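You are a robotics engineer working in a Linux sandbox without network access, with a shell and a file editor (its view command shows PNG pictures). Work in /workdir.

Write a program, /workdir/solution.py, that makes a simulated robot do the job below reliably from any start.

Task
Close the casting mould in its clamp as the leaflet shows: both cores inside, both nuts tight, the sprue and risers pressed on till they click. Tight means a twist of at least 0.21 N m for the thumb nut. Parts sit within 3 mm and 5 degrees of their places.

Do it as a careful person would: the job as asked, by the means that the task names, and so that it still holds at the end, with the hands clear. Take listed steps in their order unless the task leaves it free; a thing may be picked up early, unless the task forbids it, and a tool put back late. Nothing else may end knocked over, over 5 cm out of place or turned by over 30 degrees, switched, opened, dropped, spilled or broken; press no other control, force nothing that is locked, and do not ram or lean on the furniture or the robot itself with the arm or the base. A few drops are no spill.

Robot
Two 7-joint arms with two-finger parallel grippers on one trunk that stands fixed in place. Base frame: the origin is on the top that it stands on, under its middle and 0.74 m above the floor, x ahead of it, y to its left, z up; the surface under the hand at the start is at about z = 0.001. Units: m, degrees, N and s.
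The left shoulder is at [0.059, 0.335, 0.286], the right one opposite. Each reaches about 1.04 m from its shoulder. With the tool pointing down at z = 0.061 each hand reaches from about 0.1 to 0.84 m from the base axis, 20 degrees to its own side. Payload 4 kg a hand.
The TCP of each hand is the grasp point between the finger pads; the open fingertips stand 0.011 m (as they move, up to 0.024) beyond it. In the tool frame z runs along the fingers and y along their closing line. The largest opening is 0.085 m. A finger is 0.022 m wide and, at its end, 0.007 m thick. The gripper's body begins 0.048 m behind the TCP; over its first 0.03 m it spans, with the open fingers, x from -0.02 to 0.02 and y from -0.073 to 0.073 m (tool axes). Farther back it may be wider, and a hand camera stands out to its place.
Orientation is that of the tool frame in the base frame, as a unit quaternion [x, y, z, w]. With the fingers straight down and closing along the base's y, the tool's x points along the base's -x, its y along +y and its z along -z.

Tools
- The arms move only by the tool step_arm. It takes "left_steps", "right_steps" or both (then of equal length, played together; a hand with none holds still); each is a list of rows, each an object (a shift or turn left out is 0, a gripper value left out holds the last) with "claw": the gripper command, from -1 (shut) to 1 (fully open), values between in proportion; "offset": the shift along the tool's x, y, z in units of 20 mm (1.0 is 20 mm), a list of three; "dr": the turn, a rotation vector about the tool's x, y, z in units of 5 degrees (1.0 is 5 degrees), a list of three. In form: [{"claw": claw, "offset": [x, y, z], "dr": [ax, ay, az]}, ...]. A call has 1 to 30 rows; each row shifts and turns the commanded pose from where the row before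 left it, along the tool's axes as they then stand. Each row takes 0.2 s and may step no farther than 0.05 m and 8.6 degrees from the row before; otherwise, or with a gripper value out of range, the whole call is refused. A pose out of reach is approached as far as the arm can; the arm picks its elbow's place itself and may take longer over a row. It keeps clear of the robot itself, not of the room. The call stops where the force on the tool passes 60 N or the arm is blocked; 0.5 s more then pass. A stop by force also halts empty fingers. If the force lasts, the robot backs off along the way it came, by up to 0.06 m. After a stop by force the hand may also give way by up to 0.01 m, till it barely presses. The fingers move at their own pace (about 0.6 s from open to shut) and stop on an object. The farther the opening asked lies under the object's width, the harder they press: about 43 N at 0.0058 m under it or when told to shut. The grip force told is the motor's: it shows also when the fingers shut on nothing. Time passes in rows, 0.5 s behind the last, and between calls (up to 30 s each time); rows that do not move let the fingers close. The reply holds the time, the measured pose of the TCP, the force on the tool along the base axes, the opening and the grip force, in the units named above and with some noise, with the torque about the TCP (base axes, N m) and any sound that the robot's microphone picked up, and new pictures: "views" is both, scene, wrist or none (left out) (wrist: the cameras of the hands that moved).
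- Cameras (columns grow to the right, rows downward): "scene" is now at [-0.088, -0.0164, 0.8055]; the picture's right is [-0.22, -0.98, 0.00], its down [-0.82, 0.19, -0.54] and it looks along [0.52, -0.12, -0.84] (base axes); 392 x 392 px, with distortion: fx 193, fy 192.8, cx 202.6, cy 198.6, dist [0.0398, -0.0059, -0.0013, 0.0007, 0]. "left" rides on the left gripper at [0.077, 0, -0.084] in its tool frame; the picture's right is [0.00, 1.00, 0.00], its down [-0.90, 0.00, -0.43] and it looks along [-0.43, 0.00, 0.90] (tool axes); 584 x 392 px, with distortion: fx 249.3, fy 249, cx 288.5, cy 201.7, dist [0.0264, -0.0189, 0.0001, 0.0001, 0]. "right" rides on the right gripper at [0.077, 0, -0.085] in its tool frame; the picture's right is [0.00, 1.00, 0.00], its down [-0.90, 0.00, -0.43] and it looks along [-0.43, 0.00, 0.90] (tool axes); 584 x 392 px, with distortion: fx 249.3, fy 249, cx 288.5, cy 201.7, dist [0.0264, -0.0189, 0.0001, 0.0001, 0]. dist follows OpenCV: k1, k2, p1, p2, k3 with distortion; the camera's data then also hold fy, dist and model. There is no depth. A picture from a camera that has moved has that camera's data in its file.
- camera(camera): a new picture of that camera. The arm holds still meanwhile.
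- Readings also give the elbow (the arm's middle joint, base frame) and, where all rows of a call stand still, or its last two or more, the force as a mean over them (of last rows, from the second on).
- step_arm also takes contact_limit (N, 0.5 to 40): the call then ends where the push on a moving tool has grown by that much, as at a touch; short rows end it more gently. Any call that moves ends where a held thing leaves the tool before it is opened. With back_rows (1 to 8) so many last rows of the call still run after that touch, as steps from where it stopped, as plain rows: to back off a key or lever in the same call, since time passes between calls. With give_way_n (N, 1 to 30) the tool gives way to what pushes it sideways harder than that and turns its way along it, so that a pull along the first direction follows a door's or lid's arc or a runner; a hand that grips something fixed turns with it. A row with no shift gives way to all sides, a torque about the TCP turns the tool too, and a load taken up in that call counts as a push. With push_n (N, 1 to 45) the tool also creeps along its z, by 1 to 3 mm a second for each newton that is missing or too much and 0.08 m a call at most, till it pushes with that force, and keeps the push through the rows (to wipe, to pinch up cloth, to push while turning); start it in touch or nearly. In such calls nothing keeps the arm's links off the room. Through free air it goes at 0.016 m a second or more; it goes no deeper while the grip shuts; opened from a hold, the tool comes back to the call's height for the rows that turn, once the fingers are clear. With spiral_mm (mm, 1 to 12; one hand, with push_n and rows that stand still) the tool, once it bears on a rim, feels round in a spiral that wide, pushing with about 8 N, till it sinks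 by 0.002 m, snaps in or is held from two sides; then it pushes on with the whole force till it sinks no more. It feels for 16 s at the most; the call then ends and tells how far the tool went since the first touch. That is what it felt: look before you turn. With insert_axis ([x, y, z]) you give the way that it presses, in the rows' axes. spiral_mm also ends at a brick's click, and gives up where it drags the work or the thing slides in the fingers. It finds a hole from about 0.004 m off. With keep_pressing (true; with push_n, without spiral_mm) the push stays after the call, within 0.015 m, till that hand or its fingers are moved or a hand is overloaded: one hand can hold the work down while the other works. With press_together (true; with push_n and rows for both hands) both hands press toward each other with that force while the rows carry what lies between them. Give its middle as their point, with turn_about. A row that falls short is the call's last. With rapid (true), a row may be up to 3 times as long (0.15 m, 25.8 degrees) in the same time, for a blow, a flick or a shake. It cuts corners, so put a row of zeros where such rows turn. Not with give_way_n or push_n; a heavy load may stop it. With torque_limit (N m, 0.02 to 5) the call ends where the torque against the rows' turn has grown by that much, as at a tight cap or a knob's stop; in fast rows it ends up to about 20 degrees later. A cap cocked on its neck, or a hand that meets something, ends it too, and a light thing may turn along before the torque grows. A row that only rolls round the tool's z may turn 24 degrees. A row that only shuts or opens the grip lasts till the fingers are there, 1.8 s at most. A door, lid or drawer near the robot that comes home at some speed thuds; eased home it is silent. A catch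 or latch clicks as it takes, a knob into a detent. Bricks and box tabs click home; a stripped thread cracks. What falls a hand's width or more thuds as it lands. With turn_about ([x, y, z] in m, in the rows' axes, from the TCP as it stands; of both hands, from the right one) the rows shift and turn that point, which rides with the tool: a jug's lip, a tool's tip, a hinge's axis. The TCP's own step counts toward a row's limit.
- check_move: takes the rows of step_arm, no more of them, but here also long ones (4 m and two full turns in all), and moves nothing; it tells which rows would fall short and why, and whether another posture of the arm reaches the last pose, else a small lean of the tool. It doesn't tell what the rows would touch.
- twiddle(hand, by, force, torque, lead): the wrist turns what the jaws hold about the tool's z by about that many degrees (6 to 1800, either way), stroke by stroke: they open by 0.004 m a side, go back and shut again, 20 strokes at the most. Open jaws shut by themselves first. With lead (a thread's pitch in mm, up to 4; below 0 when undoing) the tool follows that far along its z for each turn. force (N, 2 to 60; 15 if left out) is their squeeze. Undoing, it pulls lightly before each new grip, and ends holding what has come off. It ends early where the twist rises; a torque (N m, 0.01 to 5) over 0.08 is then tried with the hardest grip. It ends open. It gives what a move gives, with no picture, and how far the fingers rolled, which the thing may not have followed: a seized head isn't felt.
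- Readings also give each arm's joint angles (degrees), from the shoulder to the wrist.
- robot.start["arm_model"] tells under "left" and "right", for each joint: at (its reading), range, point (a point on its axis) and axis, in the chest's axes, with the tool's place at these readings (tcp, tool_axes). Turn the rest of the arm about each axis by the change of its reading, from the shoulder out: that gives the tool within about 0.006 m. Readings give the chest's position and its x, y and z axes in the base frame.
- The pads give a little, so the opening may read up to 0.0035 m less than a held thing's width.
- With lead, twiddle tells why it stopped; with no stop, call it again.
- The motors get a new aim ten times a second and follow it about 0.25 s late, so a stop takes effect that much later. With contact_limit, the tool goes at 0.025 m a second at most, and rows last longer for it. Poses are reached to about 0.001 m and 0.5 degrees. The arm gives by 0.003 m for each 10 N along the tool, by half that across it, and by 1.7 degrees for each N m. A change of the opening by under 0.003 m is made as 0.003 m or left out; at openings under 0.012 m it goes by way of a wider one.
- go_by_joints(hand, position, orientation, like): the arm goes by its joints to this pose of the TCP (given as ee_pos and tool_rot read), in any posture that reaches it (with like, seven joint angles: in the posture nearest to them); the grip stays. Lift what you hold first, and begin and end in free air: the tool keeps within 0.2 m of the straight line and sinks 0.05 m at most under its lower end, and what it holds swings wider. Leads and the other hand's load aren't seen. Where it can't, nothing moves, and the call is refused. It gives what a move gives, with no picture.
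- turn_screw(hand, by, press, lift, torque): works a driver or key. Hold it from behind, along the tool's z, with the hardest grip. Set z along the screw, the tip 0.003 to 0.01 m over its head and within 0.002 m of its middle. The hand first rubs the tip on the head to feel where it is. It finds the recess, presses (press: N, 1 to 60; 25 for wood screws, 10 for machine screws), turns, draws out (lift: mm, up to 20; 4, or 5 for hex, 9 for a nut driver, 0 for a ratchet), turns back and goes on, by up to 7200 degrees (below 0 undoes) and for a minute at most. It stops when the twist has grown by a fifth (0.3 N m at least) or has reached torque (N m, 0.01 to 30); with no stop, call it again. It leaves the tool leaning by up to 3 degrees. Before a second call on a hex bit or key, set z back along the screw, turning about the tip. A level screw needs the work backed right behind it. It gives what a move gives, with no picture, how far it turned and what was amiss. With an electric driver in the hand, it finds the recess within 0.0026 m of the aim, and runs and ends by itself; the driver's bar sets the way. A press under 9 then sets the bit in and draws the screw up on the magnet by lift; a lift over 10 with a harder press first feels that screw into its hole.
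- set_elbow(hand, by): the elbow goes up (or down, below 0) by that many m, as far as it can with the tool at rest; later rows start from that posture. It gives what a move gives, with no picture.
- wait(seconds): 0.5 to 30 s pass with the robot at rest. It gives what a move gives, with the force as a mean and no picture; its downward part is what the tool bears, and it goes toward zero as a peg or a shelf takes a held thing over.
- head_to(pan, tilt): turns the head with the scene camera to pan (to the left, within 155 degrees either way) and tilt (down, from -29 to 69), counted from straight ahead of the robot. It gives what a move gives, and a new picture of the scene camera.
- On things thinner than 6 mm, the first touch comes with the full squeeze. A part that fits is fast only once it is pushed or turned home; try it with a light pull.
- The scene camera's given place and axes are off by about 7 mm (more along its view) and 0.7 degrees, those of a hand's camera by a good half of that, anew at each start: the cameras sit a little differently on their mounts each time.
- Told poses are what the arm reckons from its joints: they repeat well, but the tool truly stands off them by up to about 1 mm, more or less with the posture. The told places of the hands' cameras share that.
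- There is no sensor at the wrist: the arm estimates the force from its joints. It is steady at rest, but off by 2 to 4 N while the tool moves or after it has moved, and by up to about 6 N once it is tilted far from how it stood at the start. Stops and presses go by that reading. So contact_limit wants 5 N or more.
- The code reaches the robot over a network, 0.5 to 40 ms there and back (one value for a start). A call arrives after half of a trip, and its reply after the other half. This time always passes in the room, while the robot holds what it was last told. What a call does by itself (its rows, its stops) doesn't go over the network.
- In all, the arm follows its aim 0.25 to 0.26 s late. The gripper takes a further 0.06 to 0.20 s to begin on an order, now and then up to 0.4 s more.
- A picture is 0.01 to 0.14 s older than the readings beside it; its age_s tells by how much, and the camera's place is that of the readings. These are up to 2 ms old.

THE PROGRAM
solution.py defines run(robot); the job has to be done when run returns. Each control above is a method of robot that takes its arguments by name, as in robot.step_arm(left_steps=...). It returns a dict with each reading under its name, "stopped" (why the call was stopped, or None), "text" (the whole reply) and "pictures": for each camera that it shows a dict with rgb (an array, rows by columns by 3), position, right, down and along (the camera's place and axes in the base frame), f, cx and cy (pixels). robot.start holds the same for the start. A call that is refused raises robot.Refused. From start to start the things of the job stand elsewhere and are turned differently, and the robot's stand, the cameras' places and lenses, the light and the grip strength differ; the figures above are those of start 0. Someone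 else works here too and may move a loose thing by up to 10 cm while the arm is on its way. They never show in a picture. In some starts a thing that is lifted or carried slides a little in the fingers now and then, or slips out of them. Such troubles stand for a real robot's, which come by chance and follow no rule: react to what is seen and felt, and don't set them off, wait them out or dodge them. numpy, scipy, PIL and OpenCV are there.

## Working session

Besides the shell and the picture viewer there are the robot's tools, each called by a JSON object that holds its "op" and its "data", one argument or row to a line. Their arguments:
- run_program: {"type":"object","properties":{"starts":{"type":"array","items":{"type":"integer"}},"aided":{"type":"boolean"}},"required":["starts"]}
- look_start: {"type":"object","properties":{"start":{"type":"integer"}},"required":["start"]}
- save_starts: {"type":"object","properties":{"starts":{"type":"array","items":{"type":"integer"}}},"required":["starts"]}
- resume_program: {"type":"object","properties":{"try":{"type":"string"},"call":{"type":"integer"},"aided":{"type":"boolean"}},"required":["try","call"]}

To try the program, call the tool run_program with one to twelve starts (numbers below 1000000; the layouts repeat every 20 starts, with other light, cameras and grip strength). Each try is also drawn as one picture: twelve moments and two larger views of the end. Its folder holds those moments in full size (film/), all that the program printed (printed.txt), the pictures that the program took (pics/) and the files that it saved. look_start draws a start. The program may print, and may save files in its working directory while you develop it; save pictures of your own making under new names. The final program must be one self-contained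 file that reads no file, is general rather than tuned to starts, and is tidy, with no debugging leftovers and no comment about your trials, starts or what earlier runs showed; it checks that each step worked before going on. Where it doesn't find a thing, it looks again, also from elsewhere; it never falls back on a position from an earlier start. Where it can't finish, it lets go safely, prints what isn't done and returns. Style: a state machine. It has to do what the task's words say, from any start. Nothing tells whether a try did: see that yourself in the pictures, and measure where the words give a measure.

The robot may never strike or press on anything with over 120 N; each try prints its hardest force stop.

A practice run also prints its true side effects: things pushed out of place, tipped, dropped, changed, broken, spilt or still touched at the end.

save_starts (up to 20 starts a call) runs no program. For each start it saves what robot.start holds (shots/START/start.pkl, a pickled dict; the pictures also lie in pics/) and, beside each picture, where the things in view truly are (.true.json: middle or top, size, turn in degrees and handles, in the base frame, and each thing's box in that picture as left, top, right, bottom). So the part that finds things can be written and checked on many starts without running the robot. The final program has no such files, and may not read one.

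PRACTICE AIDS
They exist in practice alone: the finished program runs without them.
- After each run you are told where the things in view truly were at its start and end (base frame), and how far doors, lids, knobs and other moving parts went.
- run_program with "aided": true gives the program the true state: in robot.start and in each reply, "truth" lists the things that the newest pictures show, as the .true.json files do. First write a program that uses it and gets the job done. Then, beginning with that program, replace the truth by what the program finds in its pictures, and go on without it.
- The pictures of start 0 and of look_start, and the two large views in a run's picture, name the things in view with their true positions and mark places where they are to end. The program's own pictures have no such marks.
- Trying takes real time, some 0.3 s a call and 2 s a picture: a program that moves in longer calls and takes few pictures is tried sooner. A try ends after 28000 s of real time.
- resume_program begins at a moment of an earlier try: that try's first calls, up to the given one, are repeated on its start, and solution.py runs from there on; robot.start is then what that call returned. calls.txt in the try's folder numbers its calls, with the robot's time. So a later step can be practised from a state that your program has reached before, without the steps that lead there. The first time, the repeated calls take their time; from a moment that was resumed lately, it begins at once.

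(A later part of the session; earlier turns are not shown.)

```bash
cd /workdir && cat dev/s70_job.py
```

```text
# ---------------------------------------------------------------- the job

@dataclass
class Step:
    """A step of the leaflet. Lengths are in mm."""
    part: Part
    base: int          # the earlier step whose part carries it; 0 is the clamp
    seat: tuple        # its foot in that part's frame
    entry: float       # how far over the seat it first meets something
    proud: float = 0   # how far over the seat it stops until it is screwed or pressed home


STEPS = [
    None,
    Step(LOWER, 0, (0, 0, 10), 6),
    Step(CORE, 1, (12, 0, 12), 6),
    Step(CORE, 1, (-12, 0, 12), 6),
    Step(UPPER, 1, (0, 0, 19.5), 12),
    Step(BAR, 0, (0, 0, 58), 23.3),
    Step(NUT, 0, (58, 0, 68), 13.3, 8),
    Step(NUT, 0, (-58, 0, 68), 13.3, 8),
    Step(SPRUE, 5, (0, 0, 10), 8),
    Step(RISER, 5, (27, 0, 10), 7),
    Step(RISER, 5, (-27, 0, 10), 7),
]
PITCH = 1.25 * MM
TIGHT = 0.4      # N m at which the tightening stops, well over the 0.21 that is asked
MAX_TROUBLES = 10


class Job:
    """The state machine. Each state is a method that returns the next state.

    prepare -> find_clamp -> survey -> examine -> approach -> grasp -> carry
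    carry -> set_down -> examine      (a part that first has to be moved or stood up)
    carry -> align -> insert or press -> release -> check -> next_step
    next_step -> survey, run_down -> tighten, or finish
    Any trouble leads to recover, and too much of it at one step to give_up.
    """

    def __init__(self, robot):
        self.robot = robot
        readings = dict(robot.start)
        self.arms = [Arm(robot, readings, name) for name in ("left", "right")]
        self.bench = None
        self.target = None      # the loose thing being worked on
        self.move = None        # what is to be done with it
        self.views = []         # close views of it
        self.held = None        # its pose in the tool frame while it is held
        self.doubted = []       # places where a close look did not find what the survey saw
        self.nuts_tight = False
        self.troubles = 0

    def run(self):
        state = self.prepare
        while state:
            try:
                state = state()
            except (Trouble, self.robot.Refused) as trouble:
                self.troubles += 1
                print(f"{state.__name__}: {trouble}")
                if state == self.give_up:
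                    break
                state = self.recover if self.troubles < MAX_TROUBLES else self.give_up
        self.report()

    # ------------------------------------------------------------ helpers

    @property
    def step(self):
        return STEPS[len(self.bench.built)]

    def seat_on(self, base):
        return base @ frame(np.array(self.step.seat) * MM)

    @property
    def seat(self):
        return self.seat_on(self.bench.built[self.step.base].pose)

    def travel(self, goal):
        load = None if self.held is None else apply(self.held, self.target.part.shape.skin)
        self.arm.move(self.bench.route(self.arm, self.arm.pose, goal, self.arm.read("opening"), load))

    def use(self, arm):
        """Work with this arm from now on; the other one waits out of its way."""
        if arm is not self.arm:
            self.travel(self.arm.rest)
            self.arm = arm

    def look_from(self, pose_for):
        """Take a picture from the pose, with the arm at work unless the other is much better placed."""
        arm = min(self.arms, key=lambda arm: arm.strain(pose_for(arm)) + (40 if arm is not self.arm else 0))
        if arm.strain(pose_for(arm)) == np.inf:
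            return None
        self.use(arm)
        self.travel(pose_for(arm))
        return arm.look()

    def gripping(self):
        """Whether the jaws are pressing on something as wide as the part."""
        missing = self.target.part.width - self.arm.read("opening")
        return -2 * MM < missing < 4.5 * MM and self.arm.read("finger_force") > 5

    def watch_held(self):
        """Look where the part sits in the fingers now."""
        if not self.gripping():
            raise Trouble(f"the {self.target.part.name} is not between the fingers")
        view, part = self.arm.look(), self.target.part
        if part.soft:
            part = replace(part, shape=part.shape.narrowed(self.arm.read("opening") / part.width))
        self.held, score = find_held(view, part, self.held, bodies(self.bench.built))
        if score < 0.25:
            raise Trouble(f"cannot make out how the {part.name} sits in the fingers")
        return view

    def height_over_seat(self):
        return (self.arm.pose @ self.held)[2, 3] - self.seat[2, 3]

    def let_go(self):
        self.arm.grip(self.target.part.width + 9 * MM)
        self.held = None

    # ------------------------------------------------------------ states: getting one's bearings

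    def prepare(self):
        for arm in self.arms:
            arm.grip(0.085)
            arm.go_home()
        return self.find_clamp

    def find_clamp(self):
        for arm, x, y in zip(self.arms * 3, (0.33, 0.33, 0.3, 0.3, 0.4, 0.4), (0, 0, 0.15, -0.15, 0.1, -0.1)):
            self.arm = arm
            arm.move([tool_pose([x, y, 0.33], 180)])
            found = distinct(search(arm.look(), CLAMP, grid(x - 0.18, x + 0.18, y - 0.3, y + 0.3, 4 * MM)))
            for clamp in found[:2]:
                if clamp.score > 0.3 and self.calibrate(clamp.pose):
                    return self.next_step
            arm.move([arm.rest])
        raise Trouble("the clamp is nowhere to be seen")

    def calibrate(self, clamp):
        """Measure the mat, then each hand's camera on the bare clamp. Tells whether it is the clamp."""
        clamp = frame([*clamp[:2, 3], TABLE], heading(clamp))
        self.arm.move([tool_pose(clamp[:3, 3] + [-0.02, 0, 0.32], 180)])
        edges = find_mat(self.arm.look(), Bench.square(clamp))
        if edges is None:
            return False
        self.bench = Bench(self.arms, clamp, edges)
        for arm in sorted(self.arms, key=lambda arm: arm is not self.arm):
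            self.use(arm)
            views = []
            for twist, height in ((50, 0.15), (135, 0.12), (225, 0.15), (310, 0.12))[::-arm.side]:
                self.travel(arm.above(clamp[:3, 3] + UP * height, twist) @ frame([-0.02, 0, 0]))
                views.append(arm.look())
            arm.mount, clamp, support = fit_mount(views, clamp)
            if support < 0.5:
                self.bench = None
                return False
        self.bench = Bench(self.arms, clamp, edges)
        return True

    def next_step(self):
        built = self.bench.built
        if not self.nuts_tight and sum(thing.part is NUT for thing in built) == 2:
            return self.run_down
        return self.survey if len(built) < len(STEPS) else self.finish

    def survey(self):
        """Find the loose parts, looking from further places until the next one shows."""
        bench, wanted = self.bench, self.step.part
        needed = [step.part for step in STEPS[len(bench.built):]]
        vantages = [(-0.02, 0, 0.32, 180), (-0.04, 0.16, 0.22, 180), (-0.04, -0.16, 0.22, 180),
                    (0.03, 0.16, 0.22, 90), (0.03, -0.16, 0.22, 270), (-0.1, 0, 0.22, 180),
                    (0, 0.3, 0.25, 180), (0, -0.3, 0.25, 180)]
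        self.arm.grip(0.085)
        found = []
        for number, (x, y, z, yaw) in enumerate(vantages):
            view = self.look_from(lambda arm: tool_pose(apply(bench.centre, [x, y, z]), yaw))
            if view is None:
                continue
            self.arm.grip(0.085)
            places = bench.places(bench.area(0.16 if number else 0.05, 3 * MM))
            for part in dict.fromkeys(needed):
                for thing in search(view, part, places, bodies(bench.built)):
                    doubts = sum(np.linalg.norm(thing.middle - place) < 0.02 for place in self.doubted)
                    thing.score -= 4 * bench.beyond_mat(thing.middle) + 0.2 * doubts
                    found.append(thing)
            found = distinct(found)
            bench.loose = [thing for thing in found if thing.score > 0.25]
            bench.update()
            choices = [thing for thing in found if thing.part is wanted]
            if choices and choices[0].score > 0.5 - 0.08 * number:
                self.target = choices[0]
                return self.examine
        raise Trouble(f"no {wanted.name} is to be seen")

    def examine(self):
        """Make sure of the thing from close by, and plan what to do with it."""
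        bench, seen = self.bench, self.target
        move = bench.plan(seen, self.seat, self.arm)
        turn = 70 * sum(np.linalg.norm(seen.middle - place) < 0.02 for place in self.doubted)
        arm = move.arm if move else min(self.arms, key=lambda arm: arm.strain(arm.above(seen.middle)))
        twist = arm.polar(seen.pose @ move.grasp)[2] if move else 180
        pose = arm.above(seen.middle + UP * 0.07, 40 + (twist + turn - 40) % 280) @ frame([-0.045, 0, 0])
        if arm.strain(pose) == np.inf:
            pose = arm.above(seen.middle + UP * 0.1)
        bench.update()
        self.use(arm)
        arm.grip(seen.part.width + 0.03)
        self.travel(bench.route(arm, pose, pose, arm.read("opening"))[0])
        view = arm.look()
        places = bench.places(grid(-0.03, 0.03, -0.03, 0.03, 2 * MM) + seen.middle)
        rivals = (NUT, SPRUE) if seen.part in (NUT, SPRUE) else (seen.part,)
        found = distinct([thing for part in rivals for thing in search(view, part, places, bodies(bench.built))])
        found = [thing for thing in found if thing.part is seen.part and thing.score > 0.5]
        if not found:
            self.doubted.append(seen.middle)
            raise Trouble(f"no {seen.part.name} where the survey saw one")
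        self.target, self.views = min(found, key=lambda thing: np.linalg.norm(thing.middle - seen.middle)), [view]
        bench.loose = [self.target] + [thing for thing in bench.loose
                                       if thing is not seen and len(distinct([thing, self.target])) == 2]
        self.move = bench.plan(self.target, self.seat, arm)
        if self.move is None:
            self.doubted.append(seen.middle)
            raise Trouble(f"no way to take the {seen.part.name}")
        return self.approach

    # ------------------------------------------------------------ states: taking and carrying

    def approach(self):
        """Bring the open fingers over the thing and look whether it is still there."""
        bench, move, thing = self.bench, self.move, self.target
        bench.update()
        self.use(move.arm)
        self.arm.grip(move.opening)
        tool = thing.pose @ move.grasp
        rise = thing.corners[:, 2].max() + 0.01 - apply(tool, fingers(move.opening).skin)[:, 2].min()
        self.travel(shifted(tool, UP * rise))
        view, covers = self.arm.look(), bodies(bench.built + bench.loose, thing)
        there = refine([view], thing, (2, 0.5, 0.05, 3), covers, (5, 3, 1.5))
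        if there.score < 0.35:
            raise Trouble(f"the {thing.part.name} is no longer where it was")
        both = refine(self.views + [view], there, (1, 1, 0.05, 2), covers)
        thing.pose = (both if both.score > 0.75 * there.score else there).pose
        self.arm.settle(shifted(thing.pose @ move.grasp, UP * rise), tolerance=0.7 * MM, tries=2)
        return self.grasp

    def grasp(self):
        arm, thing, grasp = self.arm, self.target, self.move.grasp
        depth = (thing.pose @ grasp)[2, 3]
        arm.lift(depth - arm.pose[2, 3], 5 * MM, contact_limit=9)
        if arm.pose[2, 3] > depth + 2 * MM:
            raise Trouble(f"the fingers met something on the way down to the {thing.part.name}")
        arm.grip(0)
        if not self.gripping():
            raise Trouble(f"the fingers missed the {thing.part.name}")
        off = apply(inv(arm.pose), thing.middle) - apply(inv(thing.pose @ grasp), thing.middle)
        self.held = shifted(inv(grasp), off * [1, 0, 1])
        self.bench.loose.remove(thing)
        self.bench.update()
        return self.carry

    def carry(self):
        self.arm.lift(0.015)
        self.watch_held()
        clearance = 0.008 + (self.step.entry * MM if self.move.into_seat else 0.004)
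        self.travel(shifted(self.move.goal @ inv(self.held), UP * clearance))
        return self.align if self.move.into_seat else self.set_down

    def set_down(self):
        """Put the thing on the table at the goal of its move."""
        self.watch_held()
        arm, thing = self.arm, Thing(self.target.part, self.move.goal)
        tool = thing.pose @ inv(self.held)
        arm.settle(shifted(tool, UP * 0.012), tolerance=1.5 * MM, tries=2)
        sunk = max(0, TABLE + 0.5 * MM - apply(tool, fingers(thing.part.width).skin)[:, 2].min())
        arm.lift(tool[2, 3] + sunk - arm.pose[2, 3], 3 * MM, contact_limit=8)
        self.let_go()
        self.target = thing
        self.bench.loose.append(thing)
        return self.examine

    # ------------------------------------------------------------ states: fitting a part

    def align(self):
        """Line the part up over its seat, going by a picture that shows them both."""
        built, step = self.bench.built, self.step
        turn = inv(self.seat) @ self.move.goal
        for _ in range(4):
            before = self.held
            view = self.watch_held()
            base = built[step.base]
            covers = bodies(built, base) + [(step.part.shape, view.tool @ self.held)]
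            base = refine([view], base, (0.6, 0.1, 0.02, 0.5), covers)
            tool = shifted(self.seat_on(base.pose) @ turn @ inv(self.held), UP * (step.entry + 2.5) * MM)
            slid = np.abs(apply(self.held, step.part.shape.hulls[0]) - apply(before, step.part.shape.hulls[0])).max()
            if slid > 2 * MM:
                self.arm.move([shifted(tool, UP * 6 * MM)], 0.01)
                continue
            self.arm.settle(tool, self.held[:3, 3])
            return self.press if step.part in (SPRUE, RISER) else self.insert
        raise Trouble(f"the {step.part.name} keeps shifting in the fingers")

    def insert(self):
        """Lower the part into its seat, feeling for it if it lands on the rim."""
        arm, proud = self.arm, self.step.proud * MM
        arm.lift(proud - 1.5 * MM - self.height_over_seat(), 2 * MM, contact_limit=6)
        if self.height_over_seat() > proud + 1.3 * MM:
            arm.play([{}] * 3, push_n=10, spiral_mm=3)
        if self.height_over_seat() > proud + 1.5 * MM or not self.gripping():
            raise Trouble(f"the {self.step.part.name} did not go into its seat")
        return self.release

    def press(self):
        arm = self.arm
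        arm.lift(-1.5 * MM - self.height_over_seat(), 2 * MM, contact_limit=6)
        print("   press: touch at", self.height_over_seat() / MM)
        for force in (10, 20, 30, 45):
            reply = arm.play([{}] * 4, push_n=force)
            print("   press", force, self.height_over_seat() / MM, reply.get("sound"))
            if "click" in reply["text"]:
                break
        return self.release

    def release(self):
        self.let_go()
        top = self.seat[2, 3] + self.step.part.height + self.step.proud * MM
        self.arm.lift(top + 0.012 - self.arm.pose[2, 3] + fingertip(self.step.part.width), 0.01)
        return self.check

    def check(self):
        """See that the part sits where it should, from a second side if need be."""
        built, step = self.bench.built, self.step
        placed = Thing(step.part, shifted(self.move.goal, UP * step.proud * MM))
        for twist in (None, 110, 250):
            if twist:
                self.travel(self.arm.above(placed.middle + UP * 0.1, twist))
            if sits(self.arm.look(), placed, bodies(built)):
                built.append(Thing(step.part, shifted(self.seat, UP * step.proud * MM)))
                self.bench.update()
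                self.troubles, self.doubted = 0, []
                return self.next_step
        raise Trouble(f"the {step.part.name} does not sit right")

    # ------------------------------------------------------------ states: the nuts

    def over_nut(self, nut, twist):
        return self.arm.above(nut.pose[:3, 3] + UP * (NUT.tips + MM + fingertip(NUT.width)), twist)

    def reach_nut(self, nut):
        """Put the open fingers round the nut, wound back for a stroke, and measure where it is."""
        self.arm.grip(NUT.width + 9 * MM)
        self.bench.update(but=nut)
        self.travel(shifted(self.over_nut(nut, 315), UP * 0.02))
        self.measure_nut(nut)
        self.arm.settle(shifted(self.over_nut(nut, 315), UP * 0.015), tolerance=0.5 * MM, tries=2)
        self.arm.lift(-0.015, 5 * MM, contact_limit=9)

    def measure_nut(self, nut):
        view, covers = self.arm.look(), bodies(self.bench.built, nut)
        tries = [refine([view], Thing(NUT, nut.pose @ frame(yaw=yaw)), (0.3, 3, 0.05, 10), covers, (5, 3, 2, 1.5))
                 for yaw in (0, 10, 20)]
        best = max(tries, key=lambda thing: thing.score)
        if best.score < 0.25:
            raise Trouble("a nut is not where it should be")
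        nut.pose[2, 3] = best.pose[2, 3]

    def turn_nut(self, nut, angle, squeeze, speed):
        """One stroke from where the fingers are. Tells how far it went and whether the twist stopped it."""
        arm = self.arm
        arm.grip(NUT.width - squeeze)
        if not NUT.width - 3 * MM < arm.read("opening") < NUT.width + 2.5 * MM:
            raise Trouble("the fingers missed the nut")
        twist, count = arm.polar(arm.pose)[2], int(angle / speed) + 1
        row = {"dr": [0, 0, angle / count / 5], "offset": [0, 0, PITCH * angle / count / 360 / 0.02]}
        stopped = arm.play([row] * count, torque_limit=TIGHT)["stopped"]
        turned = twist - arm.polar(arm.pose)[2]
        arm.grip(NUT.width + 9 * MM)
        nut.pose[2, 3] -= PITCH * turned / 360
        return turned, bool(stopped)

    def wind_back(self, nut):
        back = 315 - self.arm.polar(self.arm.pose)[2]
        count = int(abs(back) / 23) + 1
        self.arm.play([{"dr": [0, 0, -back / count / 5]}] * count)
        self.arm.settle(self.over_nut(nut, 315), tolerance=0.6 * MM, tries=2)

    def run_down(self):
        """Spin both nuts down to just over the bar, so that neither levers it up."""
        nuts = [thing for thing in self.bench.built if thing.part is NUT]
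        level = self.bench.built[0].pose[2, 3] + (STEPS[6].seat[2] + 0.9) * MM
        self.use(min(self.arms, key=lambda arm: max(arm.strain(arm.above(nut.middle)) for nut in nuts)
                     + (10 if arm is not self.arm else 0)))
        for nut in nuts[::-1]:
            self.reach_nut(nut)
            for _ in range(5):
                start = nut.pose[2, 3]
                if start < level + 0.15 * MM:
                    break
                for _ in range(4):
                    angle = min(270, 30 * round((nut.pose[2, 3] - level) / PITCH * 12))
                    if angle <= 0:
                        break
                    self.turn_nut(nut, angle, 3 * MM, 23)
                    self.wind_back(nut)
                reckoned = nut.pose[2, 3]
                self.measure_nut(nut)
                if start - nut.pose[2, 3] < 0.5 * (start - reckoned) - 0.4 * MM:
                    raise Trouble("a nut does not go down its thread")
            self.arm.lift(0.025)
        return self.tighten

    def tighten(self):
        """Turn the nuts by turns until each twice in a row stands the twist without giving."""
        nuts = [thing for thing in self.bench.built if thing.part is NUT]
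        firm = 0
        for turn in range(24):
            nut = nuts[turn % 2]
            self.reach_nut(nut)
            turned, stopped = self.turn_nut(nut, 120 if turn else 60, NUT.width, 10)
            if stopped:
                again, stopped = self.turn_nut(nut, 60, NUT.width, 5)
                stopped = stopped and again < 30
            self.arm.lift(0.025)
            firm = firm + 1 if stopped else 0
            if firm >= 2 and turned < 45:
                self.nuts_tight = True
                self.bench.update()
                return self.next_step
        raise Trouble("the nuts do not come tight")

    # ------------------------------------------------------------ states: trouble and the end

    def recover(self):
        """Get clear, try again with what is still held or put it back, and take a fresh look."""
        arm = self.arm
        if self.bench is None:
            return self.prepare
        if self.held is not None and self.gripping():
            arm.lift(max(0.01, (self.step.entry + 8) * MM - self.height_over_seat()) if self.move.into_seat else 0.01)
            if self.move.into_seat and self.troubles % 3:
                return self.carry
            self.move = replace(self.move, goal=self.target.pose, into_seat=False)
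            return self.carry
        self.held = None
        arm.grip(min(0.085, arm.read("opening") + 8 * MM))
        arm.lift(0.04)
        self.bench.update()
        return self.next_step

    def finish(self):
        self.travel(self.arm.rest)
        return None

    def give_up(self):
        """Put down what is held and take the hand away."""
        if self.held is not None:
            self.travel(shifted(self.target.pose @ inv(self.held), UP * 0.015))
            self.arm.lift(-0.015, 3 * MM, contact_limit=8)
            self.let_go()
        self.arm.lift(0.04)
        self.arm.go_home()
        return None

    def report(self):
        done = len(self.bench.built) if self.bench else 1
        missing = [f"{step.part.name} not fitted" for step in STEPS[done:]] + ["nuts not tight"] * (not self.nuts_tight)
        print("Not done: " + "; ".join(missing) if missing else "The mould is closed.")


def run(robot):
    Job(robot).run()
```

```bash
cd /workdir && cat dev/s10_geom.py dev/s20_parts.py dev/s30_view.py dev/s35_find.py
```

```text
from copy import copy
from dataclasses import dataclass, replace
from functools import lru_cache

import cv2
import numpy as np
from scipy.spatial.transform import Rotation

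MM = 0.001
UP = np.array([0.0, 0.0, 1.0])


# ---------------------------------------------------------------- geometry

def frame(position=(0, 0, 0), yaw=0.0, pitch=0.0, roll=0.0):
    """A rigid transform: a shift, then turns in degrees about z, y and x."""
    out = np.eye(4)
    out[:3, :3] = Rotation.from_euler("ZYX", [yaw, pitch, roll], degrees=True).as_matrix()
    out[:3, 3] = position
    return out


def nudge(x):
    """The transform for a shift (m) and a rotation vector (degrees)."""
    out = np.eye(4)
    out[:3, :3] = cv2.Rodrigues(np.radians(np.asarray(x[3:6], float)))[0]
    out[:3, 3] = x[:3]
    return out


def inv(pose):
    out = np.eye(4)
    out[:3, :3] = pose[:3, :3].T
    out[:3, 3] = -pose[:3, :3].T @ pose[:3, 3]
    return out


def apply(pose, points):
    return np.asarray(points, float) @ pose[:3, :3].T + pose[:3, 3]


def shifted(pose, shift):
    """The pose moved along the base axes."""
    out = pose.copy()
    out[:3, 3] += shift
    return out


def unit(v):
    return v / np.maximum(np.linalg.norm(v, axis=-1, keepdims=True), 1e-12)


def turn_between(a, b):
    """Rotation vector in degrees, in a's axes, that turns pose a into pose b."""
    return Rotation.from_matrix(a[:3, :3].T @ b[:3, :3]).as_rotvec(degrees=True)


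def heading(pose, axis=0):
    return float(np.degrees(np.arctan2(pose[1, axis], pose[0, axis])))


def lean(pose):
    """Angle in degrees between the pose's z and the vertical."""
    return float(np.degrees(np.arccos(np.clip(pose[2, 2], -1, 1))))


def wrap(angle, period=360.0):
    return (angle + period / 2) % period - period / 2


def rectangle(length, width, x=0.0, y=0.0):
    return np.array([[1, 1], [-1, 1], [-1, -1], [1, -1]]) * [length / 2, width / 2] + [x, y]


def circle(diameter, x=0.0, y=0.0, sides=24):
    a = np.arange(sides) * 2 * np.pi / sides
    return np.c_[np.cos(a), np.sin(a)] * diameter / 2 + [x, y]


class Shape:
    """A part as convex solids and sampled edges. It is built in mm and kept in m."""

    def __init__(self, spacing=2.0):
        self.spacing = spacing
        self.samples = np.zeros((0, 13))  # point, tangent, both face normals, outline only
        self.solids = []
        self.hulls = []                   # the corners of each solid
        self.skin = np.zeros((0, 3))      # points all over the solids

    def _edge(self, a, b, normal_a, normal_b, outline_only=False):
        length = np.linalg.norm(b - a)
        margin = min(0.8 / length, 0.25) if length > 2 * self.spacing else 0.0
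        count = max(1, int(length / self.spacing + 0.37))
        along = margin + (1 - 2 * margin) * (np.arange(count) + 0.5) / count
        rest = np.r_[unit(b - a), normal_a, normal_b, outline_only]
        rows = np.c_[(a + along[:, None] * (b - a)) * MM, np.tile(rest, (count, 1))]
        self.samples = np.vstack([self.samples, rows])

    def solid(self, outline, z0, z1, top=None, edges="foot side top"):
        """A prism over the outline, or a frustum if the top outline differs."""
        low = np.c_[outline, np.full(len(outline), z0)]
        high = np.c_[outline if top is None else top, np.full(len(outline), z1)]
        normals = unit(np.cross(np.roll(low, -1, 0) - low, high - low))
        for i, normal in enumerate(normals):
            j = (i + 1) % len(low)
            if "foot" in edges:
                self._edge(low[i], low[j], normal, -UP)
            if "top" in edges:
                self._edge(high[i], high[j], normal, UP)
            if "side" in edges:
                self._edge(low[i], high[i], normal, normals[i - 1], len(low) > 4)
        offsets = np.r_[(normals * low).sum(1), z1, -z0] * MM
        self.solids.append((np.vstack([normals, UP, -UP]), offsets))
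        self.hulls.append(np.vstack([low, high]) * MM)
        step = 2.5 * self.spacing
        for a, b in ((low, high), (low, low * 0 + low.mean(0)), (high, high * 0 + high.mean(0))):
            for ring in np.linspace(a, b, int(np.linalg.norm(b - a, axis=1).max() / step) + 2):
                count = int(np.linalg.norm(ring - np.roll(ring, 1, 0), axis=1).max() / step) + 1
                points = np.linspace(ring, np.roll(ring, 1, 0), count, endpoint=False)
                self.skin = np.vstack([self.skin, points.reshape(-1, 3) * MM])
        return self

    def rim(self, outline, z, facing=1):
        """The edge of an opening or a mark in a level face."""
        points = np.c_[outline, np.full(len(outline), z)]
        for a, b in zip(points, np.roll(points, -1, 0)):
            self._edge(a, b, facing * UP, facing * UP)
        return self

    def narrowed(self, factor):
        """The shape as it looks when squeezed along its y."""
        shape = copy(self)
        shape.samples = self.samples * np.r_[1, factor, np.ones(11)]
        shape.solids = [(normals / [1, factor, 1], offsets) for normals, offsets in self.solids]
        return shape

    def hides(self, points, eye, margin=-0.2 * MM):
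        """Which points the shape covers when seen from the eye (all in its own frame)."""
        hidden = np.zeros(len(points), bool)
        for normals, offsets in self.solids:
            start = points @ normals.T - offsets - margin
            end = eye @ normals.T - offsets - margin
            cross = start / np.where(np.abs(start - end) < 1e-12, 1e-12, start - end)
            enter = np.where(start > end, cross, 0).max(1).clip(0)
            leave = np.where(start > end, 1, cross).min(1).clip(None, 1)
            hidden |= enter < leave
        return hidden

    def seen_from(self, eye):
        """Indices of the edge samples that show from the eye."""
        points = self.samples[:, :3]
        sight = unit(eye - points)
        front_a = (self.samples[:, 6:9] * sight).sum(1) > 0
        front_b = (self.samples[:, 9:12] * sight).sum(1) > 0
        shown = np.where(self.samples[:, 12] > 0, front_a != front_b, front_a | front_b)
        index = np.flatnonzero(shown)
        return index[~self.hides(points[index], eye)]


# ---------------------------------------------------------------- the kit (sizes in mm)

TABLE = 0.002
DOWN = frame(pitch=180)


@dataclass(eq=False)
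class Part:
    name: str
    shape: Shape
    colour: str
    height: float
    width: float = 0.0   # between the jaws
    tips: float = 0.0    # height of the fingertips over the part's foot in a grip from above
    period: float = 180  # it looks the same after this turn about its z; 0 if it is round
    pitches: tuple = (0,)  # the ways it may rest: upright, on its side, upside down
    soft: bool = False

    @property
    def girth(self):
        return max(self.width, 0.6 * self.height)

    @property
    def symmetries(self):
        return [frame(yaw=yaw) for yaw in np.arange(0, 360, self.period or 15)]


def clamp_part():
    shape = Shape().solid(rectangle(164.3, 72.3), 0, 16, edges="top").rim(rectangle(81, 51), 16)
    for x in (1, -1):
        shape.solid(circle(7.7, 58 * x), 16, 81.3, edges="side top")
        for y in (1, -1):
            shape.rim(circle(8, 73 * x, 27 * y, sides=12), 16.5)
    return Part("clamp", shape, "white", 16 * MM, 72 * MM)


def lower_part():
    shape = Shape().solid(rectangle(80, 50), 0, 24).rim(rectangle(45.8, 33.8), 24)
    for x in (1, -1):
        for y in (1, -1):
            shape.rim(rectangle(10.2, 10.2, 31.5 * x, 15 * y), 24)
    return Part("lower mould half", shape, "pink", 24 * MM, 50 * MM, 9 * MM, soft=True)


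def core_part():
    shape = Shape(1.2).solid(rectangle(11, 11), 0, 1, top=rectangle(13, 13), edges="")
    shape.solid(rectangle(13, 13), 1, 22)
    shape.solid(rectangle(13, 13), 22, 23, top=rectangle(11, 11), edges="")
    return Part("core", shape, "white", 23 * MM, 13 * MM, 13.5 * MM, 90, (0, 90))


def upper_part():
    shape = Shape().solid(rectangle(72, 39), 0, 4.5, edges="").solid(rectangle(80, 50), 4.5, 28.5)
    shape.rim(circle(6.6), 28.5).rim(circle(3.1, 27, sides=8), 28.5).rim(circle(3.1, -27, sides=8), 28.5)
    return Part("upper mould half", shape, "blue", 28.5 * MM, 50 * MM, 11 * MM, soft=True)


def bar_part():
    shape = Shape().solid(rectangle(144, 40), 0, 10).solid(circle(8.8), 10, 18)
    for x in (1, -1):
        shape.rim(circle(9.5, 58 * x), 10).solid(circle(5.9, 27 * x, sides=12), 10, 16.8)
    return Part("clamp bar", shape, "tan", 10 * MM, 40 * MM, 2.5 * MM)


def nut_part():
    knob = circle(29, sides=12) @ frame(yaw=15)[:2, :2]
    shape = Shape(1.5).solid(circle(16), 0, 5, edges="foot side").solid(knob, 5, 16)
    shape.rim(circle(8.1), 16).rim(circle(8.1), 0, facing=-1)
    return Part("thumb nut", shape, "brass", 16 * MM, 28 * MM, 7.5 * MM, 30, (0, 90, 180))


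def sprue_part():
    shape = Shape(1.5).solid(circle(20), 0, 10, edges="foot side").solid(circle(29), 10, 40)
    return Part("sprue", shape.rim(circle(23), 40), "yellow", 40 * MM, 29 * MM, 18 * MM, 0, (0, 90, 180))


def riser_part():
    shape = Shape(1.2).solid(circle(15.8), 0, 9).solid(circle(12.5), 9, 34, edges="side top")
    return Part("riser", shape, "red", 34 * MM, 12.5 * MM, 18.5 * MM, 0, (0, 93.8, 180))


CLAMP, LOWER, CORE, UPPER = clamp_part(), lower_part(), core_part(), upper_part()
BAR, NUT, SPRUE, RISER = bar_part(), nut_part(), sprue_part(), riser_part()
PLATE = Shape().solid(rectangle(164.3, 72.3), 0, 16, edges="top")


def fingertip(opening):
    """How far the fingertips stand beyond the TCP."""
    return float(np.sqrt(0.05715 ** 2 - (opening / 2 - 0.0049) ** 2) - 0.0327)


@lru_cache(maxsize=None)
def finger_shape(opening_mm):
    """Both fingers with their links, in the tool frame."""
    shape = Shape(1.5)
    half, tip = opening_mm / 2, fingertip(opening_mm * MM) / MM
    for side in (1, -1):
        shape.solid(rectangle(22, 16, 0, side * (half + 8)), tip - 38, tip,
                    top=rectangle(22, 7.5, 0, side * (half + 3.75)), edges="")
        shape.solid(rectangle(40, 62, 0, side * 41), -70, tip - 36,
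                    top=rectangle(38, 29, 0, side * (half + 15.5)), edges="")
    return shape


def fingers(opening):
    return finger_shape(round(opening / MM))


def hand_shape():
    """The wrist, the gripper's body and the cameras, in the tool frame."""
    shape = Shape(4.0).solid(circle(98, sides=8), -350, -78, edges="")
    shape.solid(rectangle(68, 28, 68), -115, -79, edges="").solid(rectangle(30, 40, -44), -115, -78, edges="")
    return shape.solid(rectangle(52, 96, 60), -170, -133, edges="")


HAND = hand_shape()


# ---------------------------------------------------------------- pictures and edge fitting

class View:
    """A picture with its camera; a hand's view also knows the tool's pose and the fingers."""

    def __init__(self, picture, tool=None, opening=None):
        self.rgb = np.asarray(picture["rgb"])
        self.smooth = cv2.GaussianBlur(self.rgb.astype(np.float32), (0, 0), 0.7)
        self.focal = np.array([picture["f"], picture.get("fy", picture["f"])])
        self.centre = np.array([picture["cx"], picture["cy"]])
        self.dist = np.array(picture.get("dist", np.zeros(5)), float)
        u, _, v = np.linalg.svd(np.c_[picture["right"], picture["down"], picture["along"]])
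        self.told = np.eye(4)
        self.told[:3, :3], self.told[:3, 3] = u @ v, picture["position"]
        self.camera = self.told
        self.tool = tool
        self.covers = [] if tool is None else [(fingers(opening), tool)]

    @property
    def eye(self):
        return self.camera[:3, 3]

    def pixels(self, local):
        """Pixels of points given in the camera's frame."""
        depth = np.maximum(local[..., 2], 1e-3)
        x, y = (local[..., 0] / depth).clip(-2, 2), (local[..., 1] / depth).clip(-2, 2)
        k1, k2, p1, p2, k3 = self.dist
        r2 = x * x + y * y
        radial = 1 + r2 * (k1 + r2 * (k2 + r2 * k3))
        bent = np.stack([x * radial + 2 * p1 * x * y + p2 * (r2 + 2 * x * x),
                         y * radial + p1 * (r2 + 2 * y * y) + 2 * p2 * x * y], -1)
        return bent * self.focal + self.centre

    def project(self, points):
        return self.pixels(apply(inv(self.camera), points))

    def inside(self, pixels, border=6):
        size = np.array(self.rgb.shape[1::-1])
        return ((pixels >= border) & (pixels <= size - 1 - border)).all(-1)

    def shows(self, points, covers=()):
        """Which points lie in the picture and behind neither the fingers nor the covers."""
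        local = apply(inv(self.camera), points)
        shown = self.inside(self.pixels(local)) & (local[:, 2] > 0.02)
        for shape, pose in [*self.covers, *covers]:
            back = inv(pose)
            shown &= ~shape.hides(apply(back, points), apply(back, self.eye), 0.8 * MM)
        return shown

    def colours(self, pixels):
        """The picture sampled at an array of pixels; black outside it."""
        flat = np.resize(pixels.astype(np.float32), (pixels.size // 2000 + 1, 1000, 2))
        found = cv2.remap(self.smooth, flat, None, cv2.INTER_LINEAR).reshape(-1, 3)
        return found[:pixels.size // 2].reshape(*pixels.shape[:-1], 3)

    def edges_near(self, pixels, normals, reach):
        """For each pixel, the offset along its normal of the likeliest edge, and its strength."""
        offsets = np.arange(-reach - 1.5, reach + 1.6, 0.5)
        lines = pixels[:, None] + offsets[:, None] * normals[:, None]
        sideways = (normals[:, ::-1] * [1, -1])[:, None]
        profile = sum(self.colours(lines + k * sideways) for k in (-1, 0, 1)) / 3
        slope = np.linalg.norm(profile[:, 2:] - profile[:, :-2], axis=2)
        before, here, after = slope[:, :-2], slope[:, 1:-1], slope[:, 2:]
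        peaks = np.where((here >= before) & (here > after), here, 0)
        best = np.argmax(np.sqrt(peaks) * np.exp(-0.5 * (offsets[2:-2] / reach) ** 2), axis=1)
        a, b, c = (part[np.arange(len(best)), best] for part in (before, here, after))
        fine = 0.25 * (a - c) / np.minimum(a - 2 * b + c, -1e-6)
        return offsets[2:-2][best] + fine.clip(-0.25, 0.25), peaks[np.arange(len(best)), best]


class Sighting:
    """The edges that one view shows of one shape near an assumed pose."""

    def __init__(self, view, shape, pose, camera, covers, reach):
        local = inv(camera) @ pose
        index = shape.seen_from(inv(local)[:3, 3])
        index = index[view.shows(apply(view.camera @ local, shape.samples[index, :3]), covers)]
        points, tangents = shape.samples[index, :3], shape.samples[index, 3:6]
        pixels = view.pixels(apply(local, points))
        along = view.pixels(apply(local, points + tangents * MM)) - pixels
        self.view, self.index = view, index
        self.normals = unit(along[:, ::-1] * [1, -1])
        self.found, self.weights = pixels, np.zeros(len(index))
        if len(index):
            offsets, strength = view.edges_near(pixels, self.normals, reach)
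            self.found = pixels + offsets[:, None] * self.normals
            self.weights = np.clip((strength - 2) / 10, 0, 1)

    def misses(self, shape, pose, camera):
        pixels = self.view.pixels(apply(inv(camera) @ pose, shape.samples[self.index, :3]))
        return ((pixels - self.found) * self.normals).sum(1)


def fit(model, spread, reaches=(5, 3, 2, 1.5), covers=()):
    """Adjust parameters, from zero, until the model's edges lie on the pictured ones.

    model(x) lists (view, shape, pose, camera); spread is how far each parameter may be off.
    Returns the parameters and the share of the expected edges that were met.
    """
    spread = np.array(spread, float)
    x, support = np.zeros(len(spread)), 0.0
    for reach in reaches:
        sightings = [Sighting(*item, covers, reach) for item in model(x * spread)]
        weights = np.concatenate([s.weights for s in sightings])
        if len(weights) < 8:
            return x * spread, 0.0

        def misses(at):
            return np.concatenate([s.misses(*item[1:]) for s, item in zip(sightings, model(at * spread))])

        miss = misses(x)
        slopes = np.array([(misses(x + step) - miss) / 1e-3 for step in np.eye(len(x)) * 1e-3]).T
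        for scale in np.array([0.8, 0.5, 0.3, 0.3]) * reach:
            trust = weights / (1 + (miss / scale) ** 2) ** 2
            step = -np.linalg.solve(slopes.T * trust @ slopes + np.eye(len(x)), slopes.T @ (trust * miss) + x)
            x, miss = x + step, miss + slopes @ step
        support = float(np.mean(np.minimum(2 * weights, 1) * (np.abs(miss) < 1)))
    return x * spread, support


# ---------------------------------------------------------------- finding things

# Ranges of log(red / green) and log(blue / green), and the least log(brightness) of a lit face.
COLOURS = {
    "green": [((-0.45, -0.14), (-0.33, -0.05), 3.0)],
    "white": [((-0.08, 0.24), (-0.30, 0.12), 5.05)],
    "blue": [((-0.60, -0.06), (0.06, 0.55), 4.8)],
    "pink": [((0.25, 1.30), (-0.08, 0.35), 4.0)],
    "red": [((0.50, 2.50), (-0.60, 0.00), 3.5)],
    "tan": [((0.12, 0.50), (-0.90, -0.25), 4.3)],
    "yellow": [((0.05, 0.70), (-3.00, -0.55), 3.5)],
    "brass": [((0.05, 0.70), (-3.00, -0.50), 3.5), ((-0.05, 0.15), (-1.00, -0.12), 5.25)],
}


def tint(colours, name, lit=False):
    """How well each colour goes by the name, from 0 to 1; unless lit, it may lie in shade."""
    red, green, blue = np.moveaxis(np.log(colours + 8), -1, 0)
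    best = 0
    for reds, blues, brightness in COLOURS[name]:
        dark = (brightness - (0 if lit else 1.1) - (red + green + blue) / 3) / 0.3
        off = [np.maximum(low - ratio, ratio - high) / 0.08
               for ratio, (low, high) in ((red - green, reds), (blue - green, blues))]
        best = np.maximum(best, (1 - np.maximum(dark, np.maximum(*off))).clip(0, 1))
    return best


@dataclass(eq=False)
class Thing:
    """A part at a pose, and how well the pictures bear that out, from 0 to 1."""
    part: Part
    pose: np.ndarray
    score: float = 0.0

    @property
    def middle(self):
        return apply(self.pose, [0, 0, self.part.height / 2])

    @property
    def upright(self):
        return lean(self.pose) < 45

    @property
    def lying(self):
        return 45 <= lean(self.pose) < 135

    @property
    def corners(self):
        return apply(self.pose, np.vstack(self.part.shape.hulls))


def bodies(things, but=None):
    return [(thing.part.shape, thing.pose) for thing in things if thing is not but]


def resting(part, pose):
    """The pose moved so that the part rests on z = 0 with its middle over the origin."""
    thing = Thing(part, pose)
    return shifted(pose, -np.r_[thing.middle[:2], thing.corners[:, 2].min()])


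def rests(part):
    """The part's ways to rest, each as its poses all the way round."""
    for pitch in part.pitches:
        lying = pitch % 180 != 0
        step = np.degrees(5 * MM / np.linalg.norm(np.ptp(part.shape.skin, axis=0)))
        yaws = np.arange(0, 360 if lying else part.period or 1, step)
        yield np.array([frame(yaw=yaw) @ resting(part, frame(pitch=pitch)) for yaw in yaws])


def outline_match(view, part, poses, reach, count=None, covers=None):
    """For each pose, how much of the outline has the part's colour within and another without."""
    samples = part.shape.samples[(part.shape.samples[:, 6:9] != part.shape.samples[:, 9:12]).any(1)]
    if count:
        samples = samples[::len(samples) // count + 1]
    local = inv(view.camera) @ poses
    turn, shift = local[:, :3, :3], local[:, :3, 3]
    eyes = -np.einsum("nji,nj->ni", turn, shift)
    front_a, front_b = (eyes @ samples[:, k:k + 3].T > (samples[:, k:k + 3] * samples[:, :3]).sum(1) for k in (6, 9))
    which, index = np.nonzero(front_a != front_b)
    points, tangents, outward = samples[index, :3], samples[index, 3:6], samples[index, 6:9] + samples[index, 9:12]
    across = unit(np.cross(tangents, points - eyes[which]))
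    across *= reach * np.sign((across * outward).sum(1, keepdims=True))
    inner, outer = (view.pixels(np.einsum("nij,nj->ni", turn[which], points + side * across) + shift[which])
                    for side in (-1, 1))
    within, without = view.colours(inner), view.colours(outer)
    contrast = np.linalg.norm(np.log((within + 8) / (without + 8)), axis=1) / 0.3
    good = tint(within, part.colour) * contrast.clip(0, 1) * (1 - 0.4 * tint(without, part.colour, lit=True))
    shown = view.inside(outer, 0)
    if covers is not None:
        shown &= view.shows(apply(poses[0], points + across), [*covers, (part.shape, poses[0])])
    counted = np.maximum(np.bincount(which, shown, len(poses)), 0.5 * np.bincount(which, minlength=len(poses)))
    return np.bincount(which, good * shown, len(poses)) / counted.clip(1)


def judge(views, thing, support, covers):
    """Score a fitted thing by its edges and colour; little of it in sight counts as nothing."""
    shape, shares = thing.part.shape, []
    for view in views:
        points = apply(thing.pose, shape.skin[::len(shape.skin) // 300 + 1])
        points = thing.middle + 0.85 * (points - thing.middle)
        shown = view.shows(points, covers)
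        colour = tint(view.colours(view.project(points[shown])), thing.part.colour)
        outline = outline_match(view, thing.part, thing.pose[None], 2 * MM, covers=covers)[0]
        shares.append(min(1, colour.mean() / 0.9) * outline if shown.mean() > 0.3 else 0.0)
    thing.score = float(support * min(shares))
    return thing


def refine(views, thing, spread, covers=(), reaches=(3, 2, 1.5)):
    """Fit the thing; spread is how far it may be off: sideways, in height (mm), in tilt, in yaw."""
    pivot = frame(thing.middle)
    rest = inv(pivot) @ thing.pose
    side, height, tilt, yaw = spread
    x, support = fit(lambda x: [(view, thing.part.shape, pivot @ nudge(x) @ rest, view.camera) for view in views],
                     [side * MM, side * MM, height * MM, tilt, tilt, yaw], reaches, covers)
    return judge(views, Thing(thing.part, pivot @ nudge(x) @ rest), support, covers)


def grid(x0, x1, y0, y1, step):
    """Points on the table."""
    x, y = np.meshgrid(np.arange(x0, x1, step), np.arange(y0, y1, step), indexing="ij")
    return np.c_[x.ravel(), y.ravel(), np.full(x.size, TABLE)]


def search(view, part, places, covers=()):
    """The likeliest sightings of the part resting at any of the places."""
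    found = []
    for poses in rests(part):
        ring = np.c_[circle(0.7 * part.width, sides=6), np.full(6, 2 * Thing(part, poses[0]).middle[2])]
        ring[:, 2] -= part.width / 4 * (lean(poses[0]) % 180 > 1)
        near = places[tint(view.colours(view.project(places[:, None] + ring)), part.colour, lit=True).mean(1) > 0.4]
        tried = np.repeat(poses[None], len(near), 0)
        tried[:, :, :3, 3] += near[:, None]
        tried = tried.reshape(-1, 4, 4)
        for count, keep in ((20, 15000), (100, 2000)):
            if len(tried) > keep:
                batches = np.array_split(tried, len(tried) // 5000 + 1)
                scores = np.concatenate([outline_match(view, part, some, 3 * MM, count) for some in batches])
                tried = tried[np.argsort(-scores)[:keep]]
        scores = outline_match(view, part, tried, 2.2 * MM) if len(tried) else np.zeros(1)
        for _ in range(5):
            if scores.max() < 0.3:
                break
            best = Thing(part, tried[scores.argmax()])
            found.append(refine([view], best, (2, 0.7, 0.3, 5), covers, (4, 2, 1.5)))
            middles = tried[:, :3, 3] + tried[:, :3, 2] * part.height / 2
            scores[np.linalg.norm(middles - best.middle, axis=1) < 0.8 * part.width] = 0
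    return found


def distinct(things):
    """The things, best first, without those that take up a better one's room."""
    kept = []
    for thing in sorted(things, key=lambda thing: -thing.score):
        if all(np.linalg.norm((thing.middle - other.middle)[:2]) > (thing.part.girth + other.part.girth) / 2
               for other in kept):
            kept.append(thing)
    return kept


def find_held(view, part, held, covers):
    """The pose in the tool frame of a held part, which may have slid between the pads, and its score."""
    pivot = frame([0, 0, fingertip(part.width) - 8 * MM])

    def fitted(start, spread, reaches):
        def pose(x):
            return view.tool @ pivot @ nudge(x) @ inv(pivot) @ start

        x, support = fit(lambda x: [(view, part.shape, pose(x), view.camera)], spread, reaches, covers)
        return judge([view], Thing(part, pose(x)), support, covers)

    best = fitted(held, [1.0 * MM, 0.5 * MM, 0.5 * MM, 0.4, 1.2, 0.5], (3, 2, 1.5))
    shifts, turns = np.arange(-10, 15, 2) * MM, np.arange(-24, 25, 3)
    slides = np.array([pivot @ nudge([x, 0, z, 0, turn, 0]) @ inv(pivot) @ held
                       for x in shifts[:-2] for z in shifts for turn in turns])
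    scores = outline_match(view, part, view.tool @ slides, 1.5 * MM)
    for index in np.argsort(-scores)[:3]:
        slid = fitted(slides[index], [2 * MM, 0.5 * MM, 2 * MM, 0.4, 4, 0.5], (4, 2, 1.5))
        if slid.score > best.score + 0.08:
            best = slid
    return inv(view.tool) @ best.pose, best.score


def find_mat(view, centre):
    """The edges (near, far, right, left) of the green mat round the centre, in the centre's frame."""
    step = 4 * MM
    points = grid(-0.3, 0.3, -0.4, 0.4, step)
    green = tint(view.colours(view.project(apply(centre, points * [1, 1, 0]))), "green") > 0.6
    patch = cv2.morphologyEx(green.reshape(len(np.unique(points[:, 0])), -1).astype(np.uint8),
                             cv2.MORPH_OPEN, np.ones((3, 3), np.uint8))
    labels = cv2.connectedComponents(patch)[1].ravel()
    around = labels[(np.linalg.norm(points[:, :2], axis=1) < 0.11) & (labels > 0)]
    if not len(around):
        return None
    inside = points[labels == np.bincount(around).argmax()]
    return np.percentile(inside[:, :2], [0.5, 99.5], axis=0).T.ravel() + np.array([-1, 1, -1, 1]) * step / 2


def fit_mount(views, clamp):
    """From views all round the clamp: the correction of the camera's told pose, and the clamp's pose."""
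    mount = np.eye(4)

    def moved(x):
        return clamp @ nudge([x[6], x[7], 0, 0, 0, x[8]])

    for shape, reaches in ((PLATE, (12, 8, 5, 3)), (CLAMP.shape, (3, 2, 1.5))):
        x, support = fit(lambda x: [(view, shape, moved(x), view.told @ mount @ nudge(x)) for view in views],
                         [4 * MM] * 3 + [0.4] * 3 + [5 * MM, 5 * MM, 3], reaches)
        mount, clamp = mount @ nudge(x), moved(x)
    return mount, clamp, support


def sits(view, thing, covers):
    """Whether the view shows the thing at its pose, well within what the job allows."""
    seen = refine([view], thing, (1.5, 1.5, 1.0, 2), covers, (4, 2, 1.5))
    off = np.linalg.norm(seen.middle - thing.middle)
    return seen.score > 0.3 and off < 2.3 * MM and lean(seen.pose) < 3.5
```

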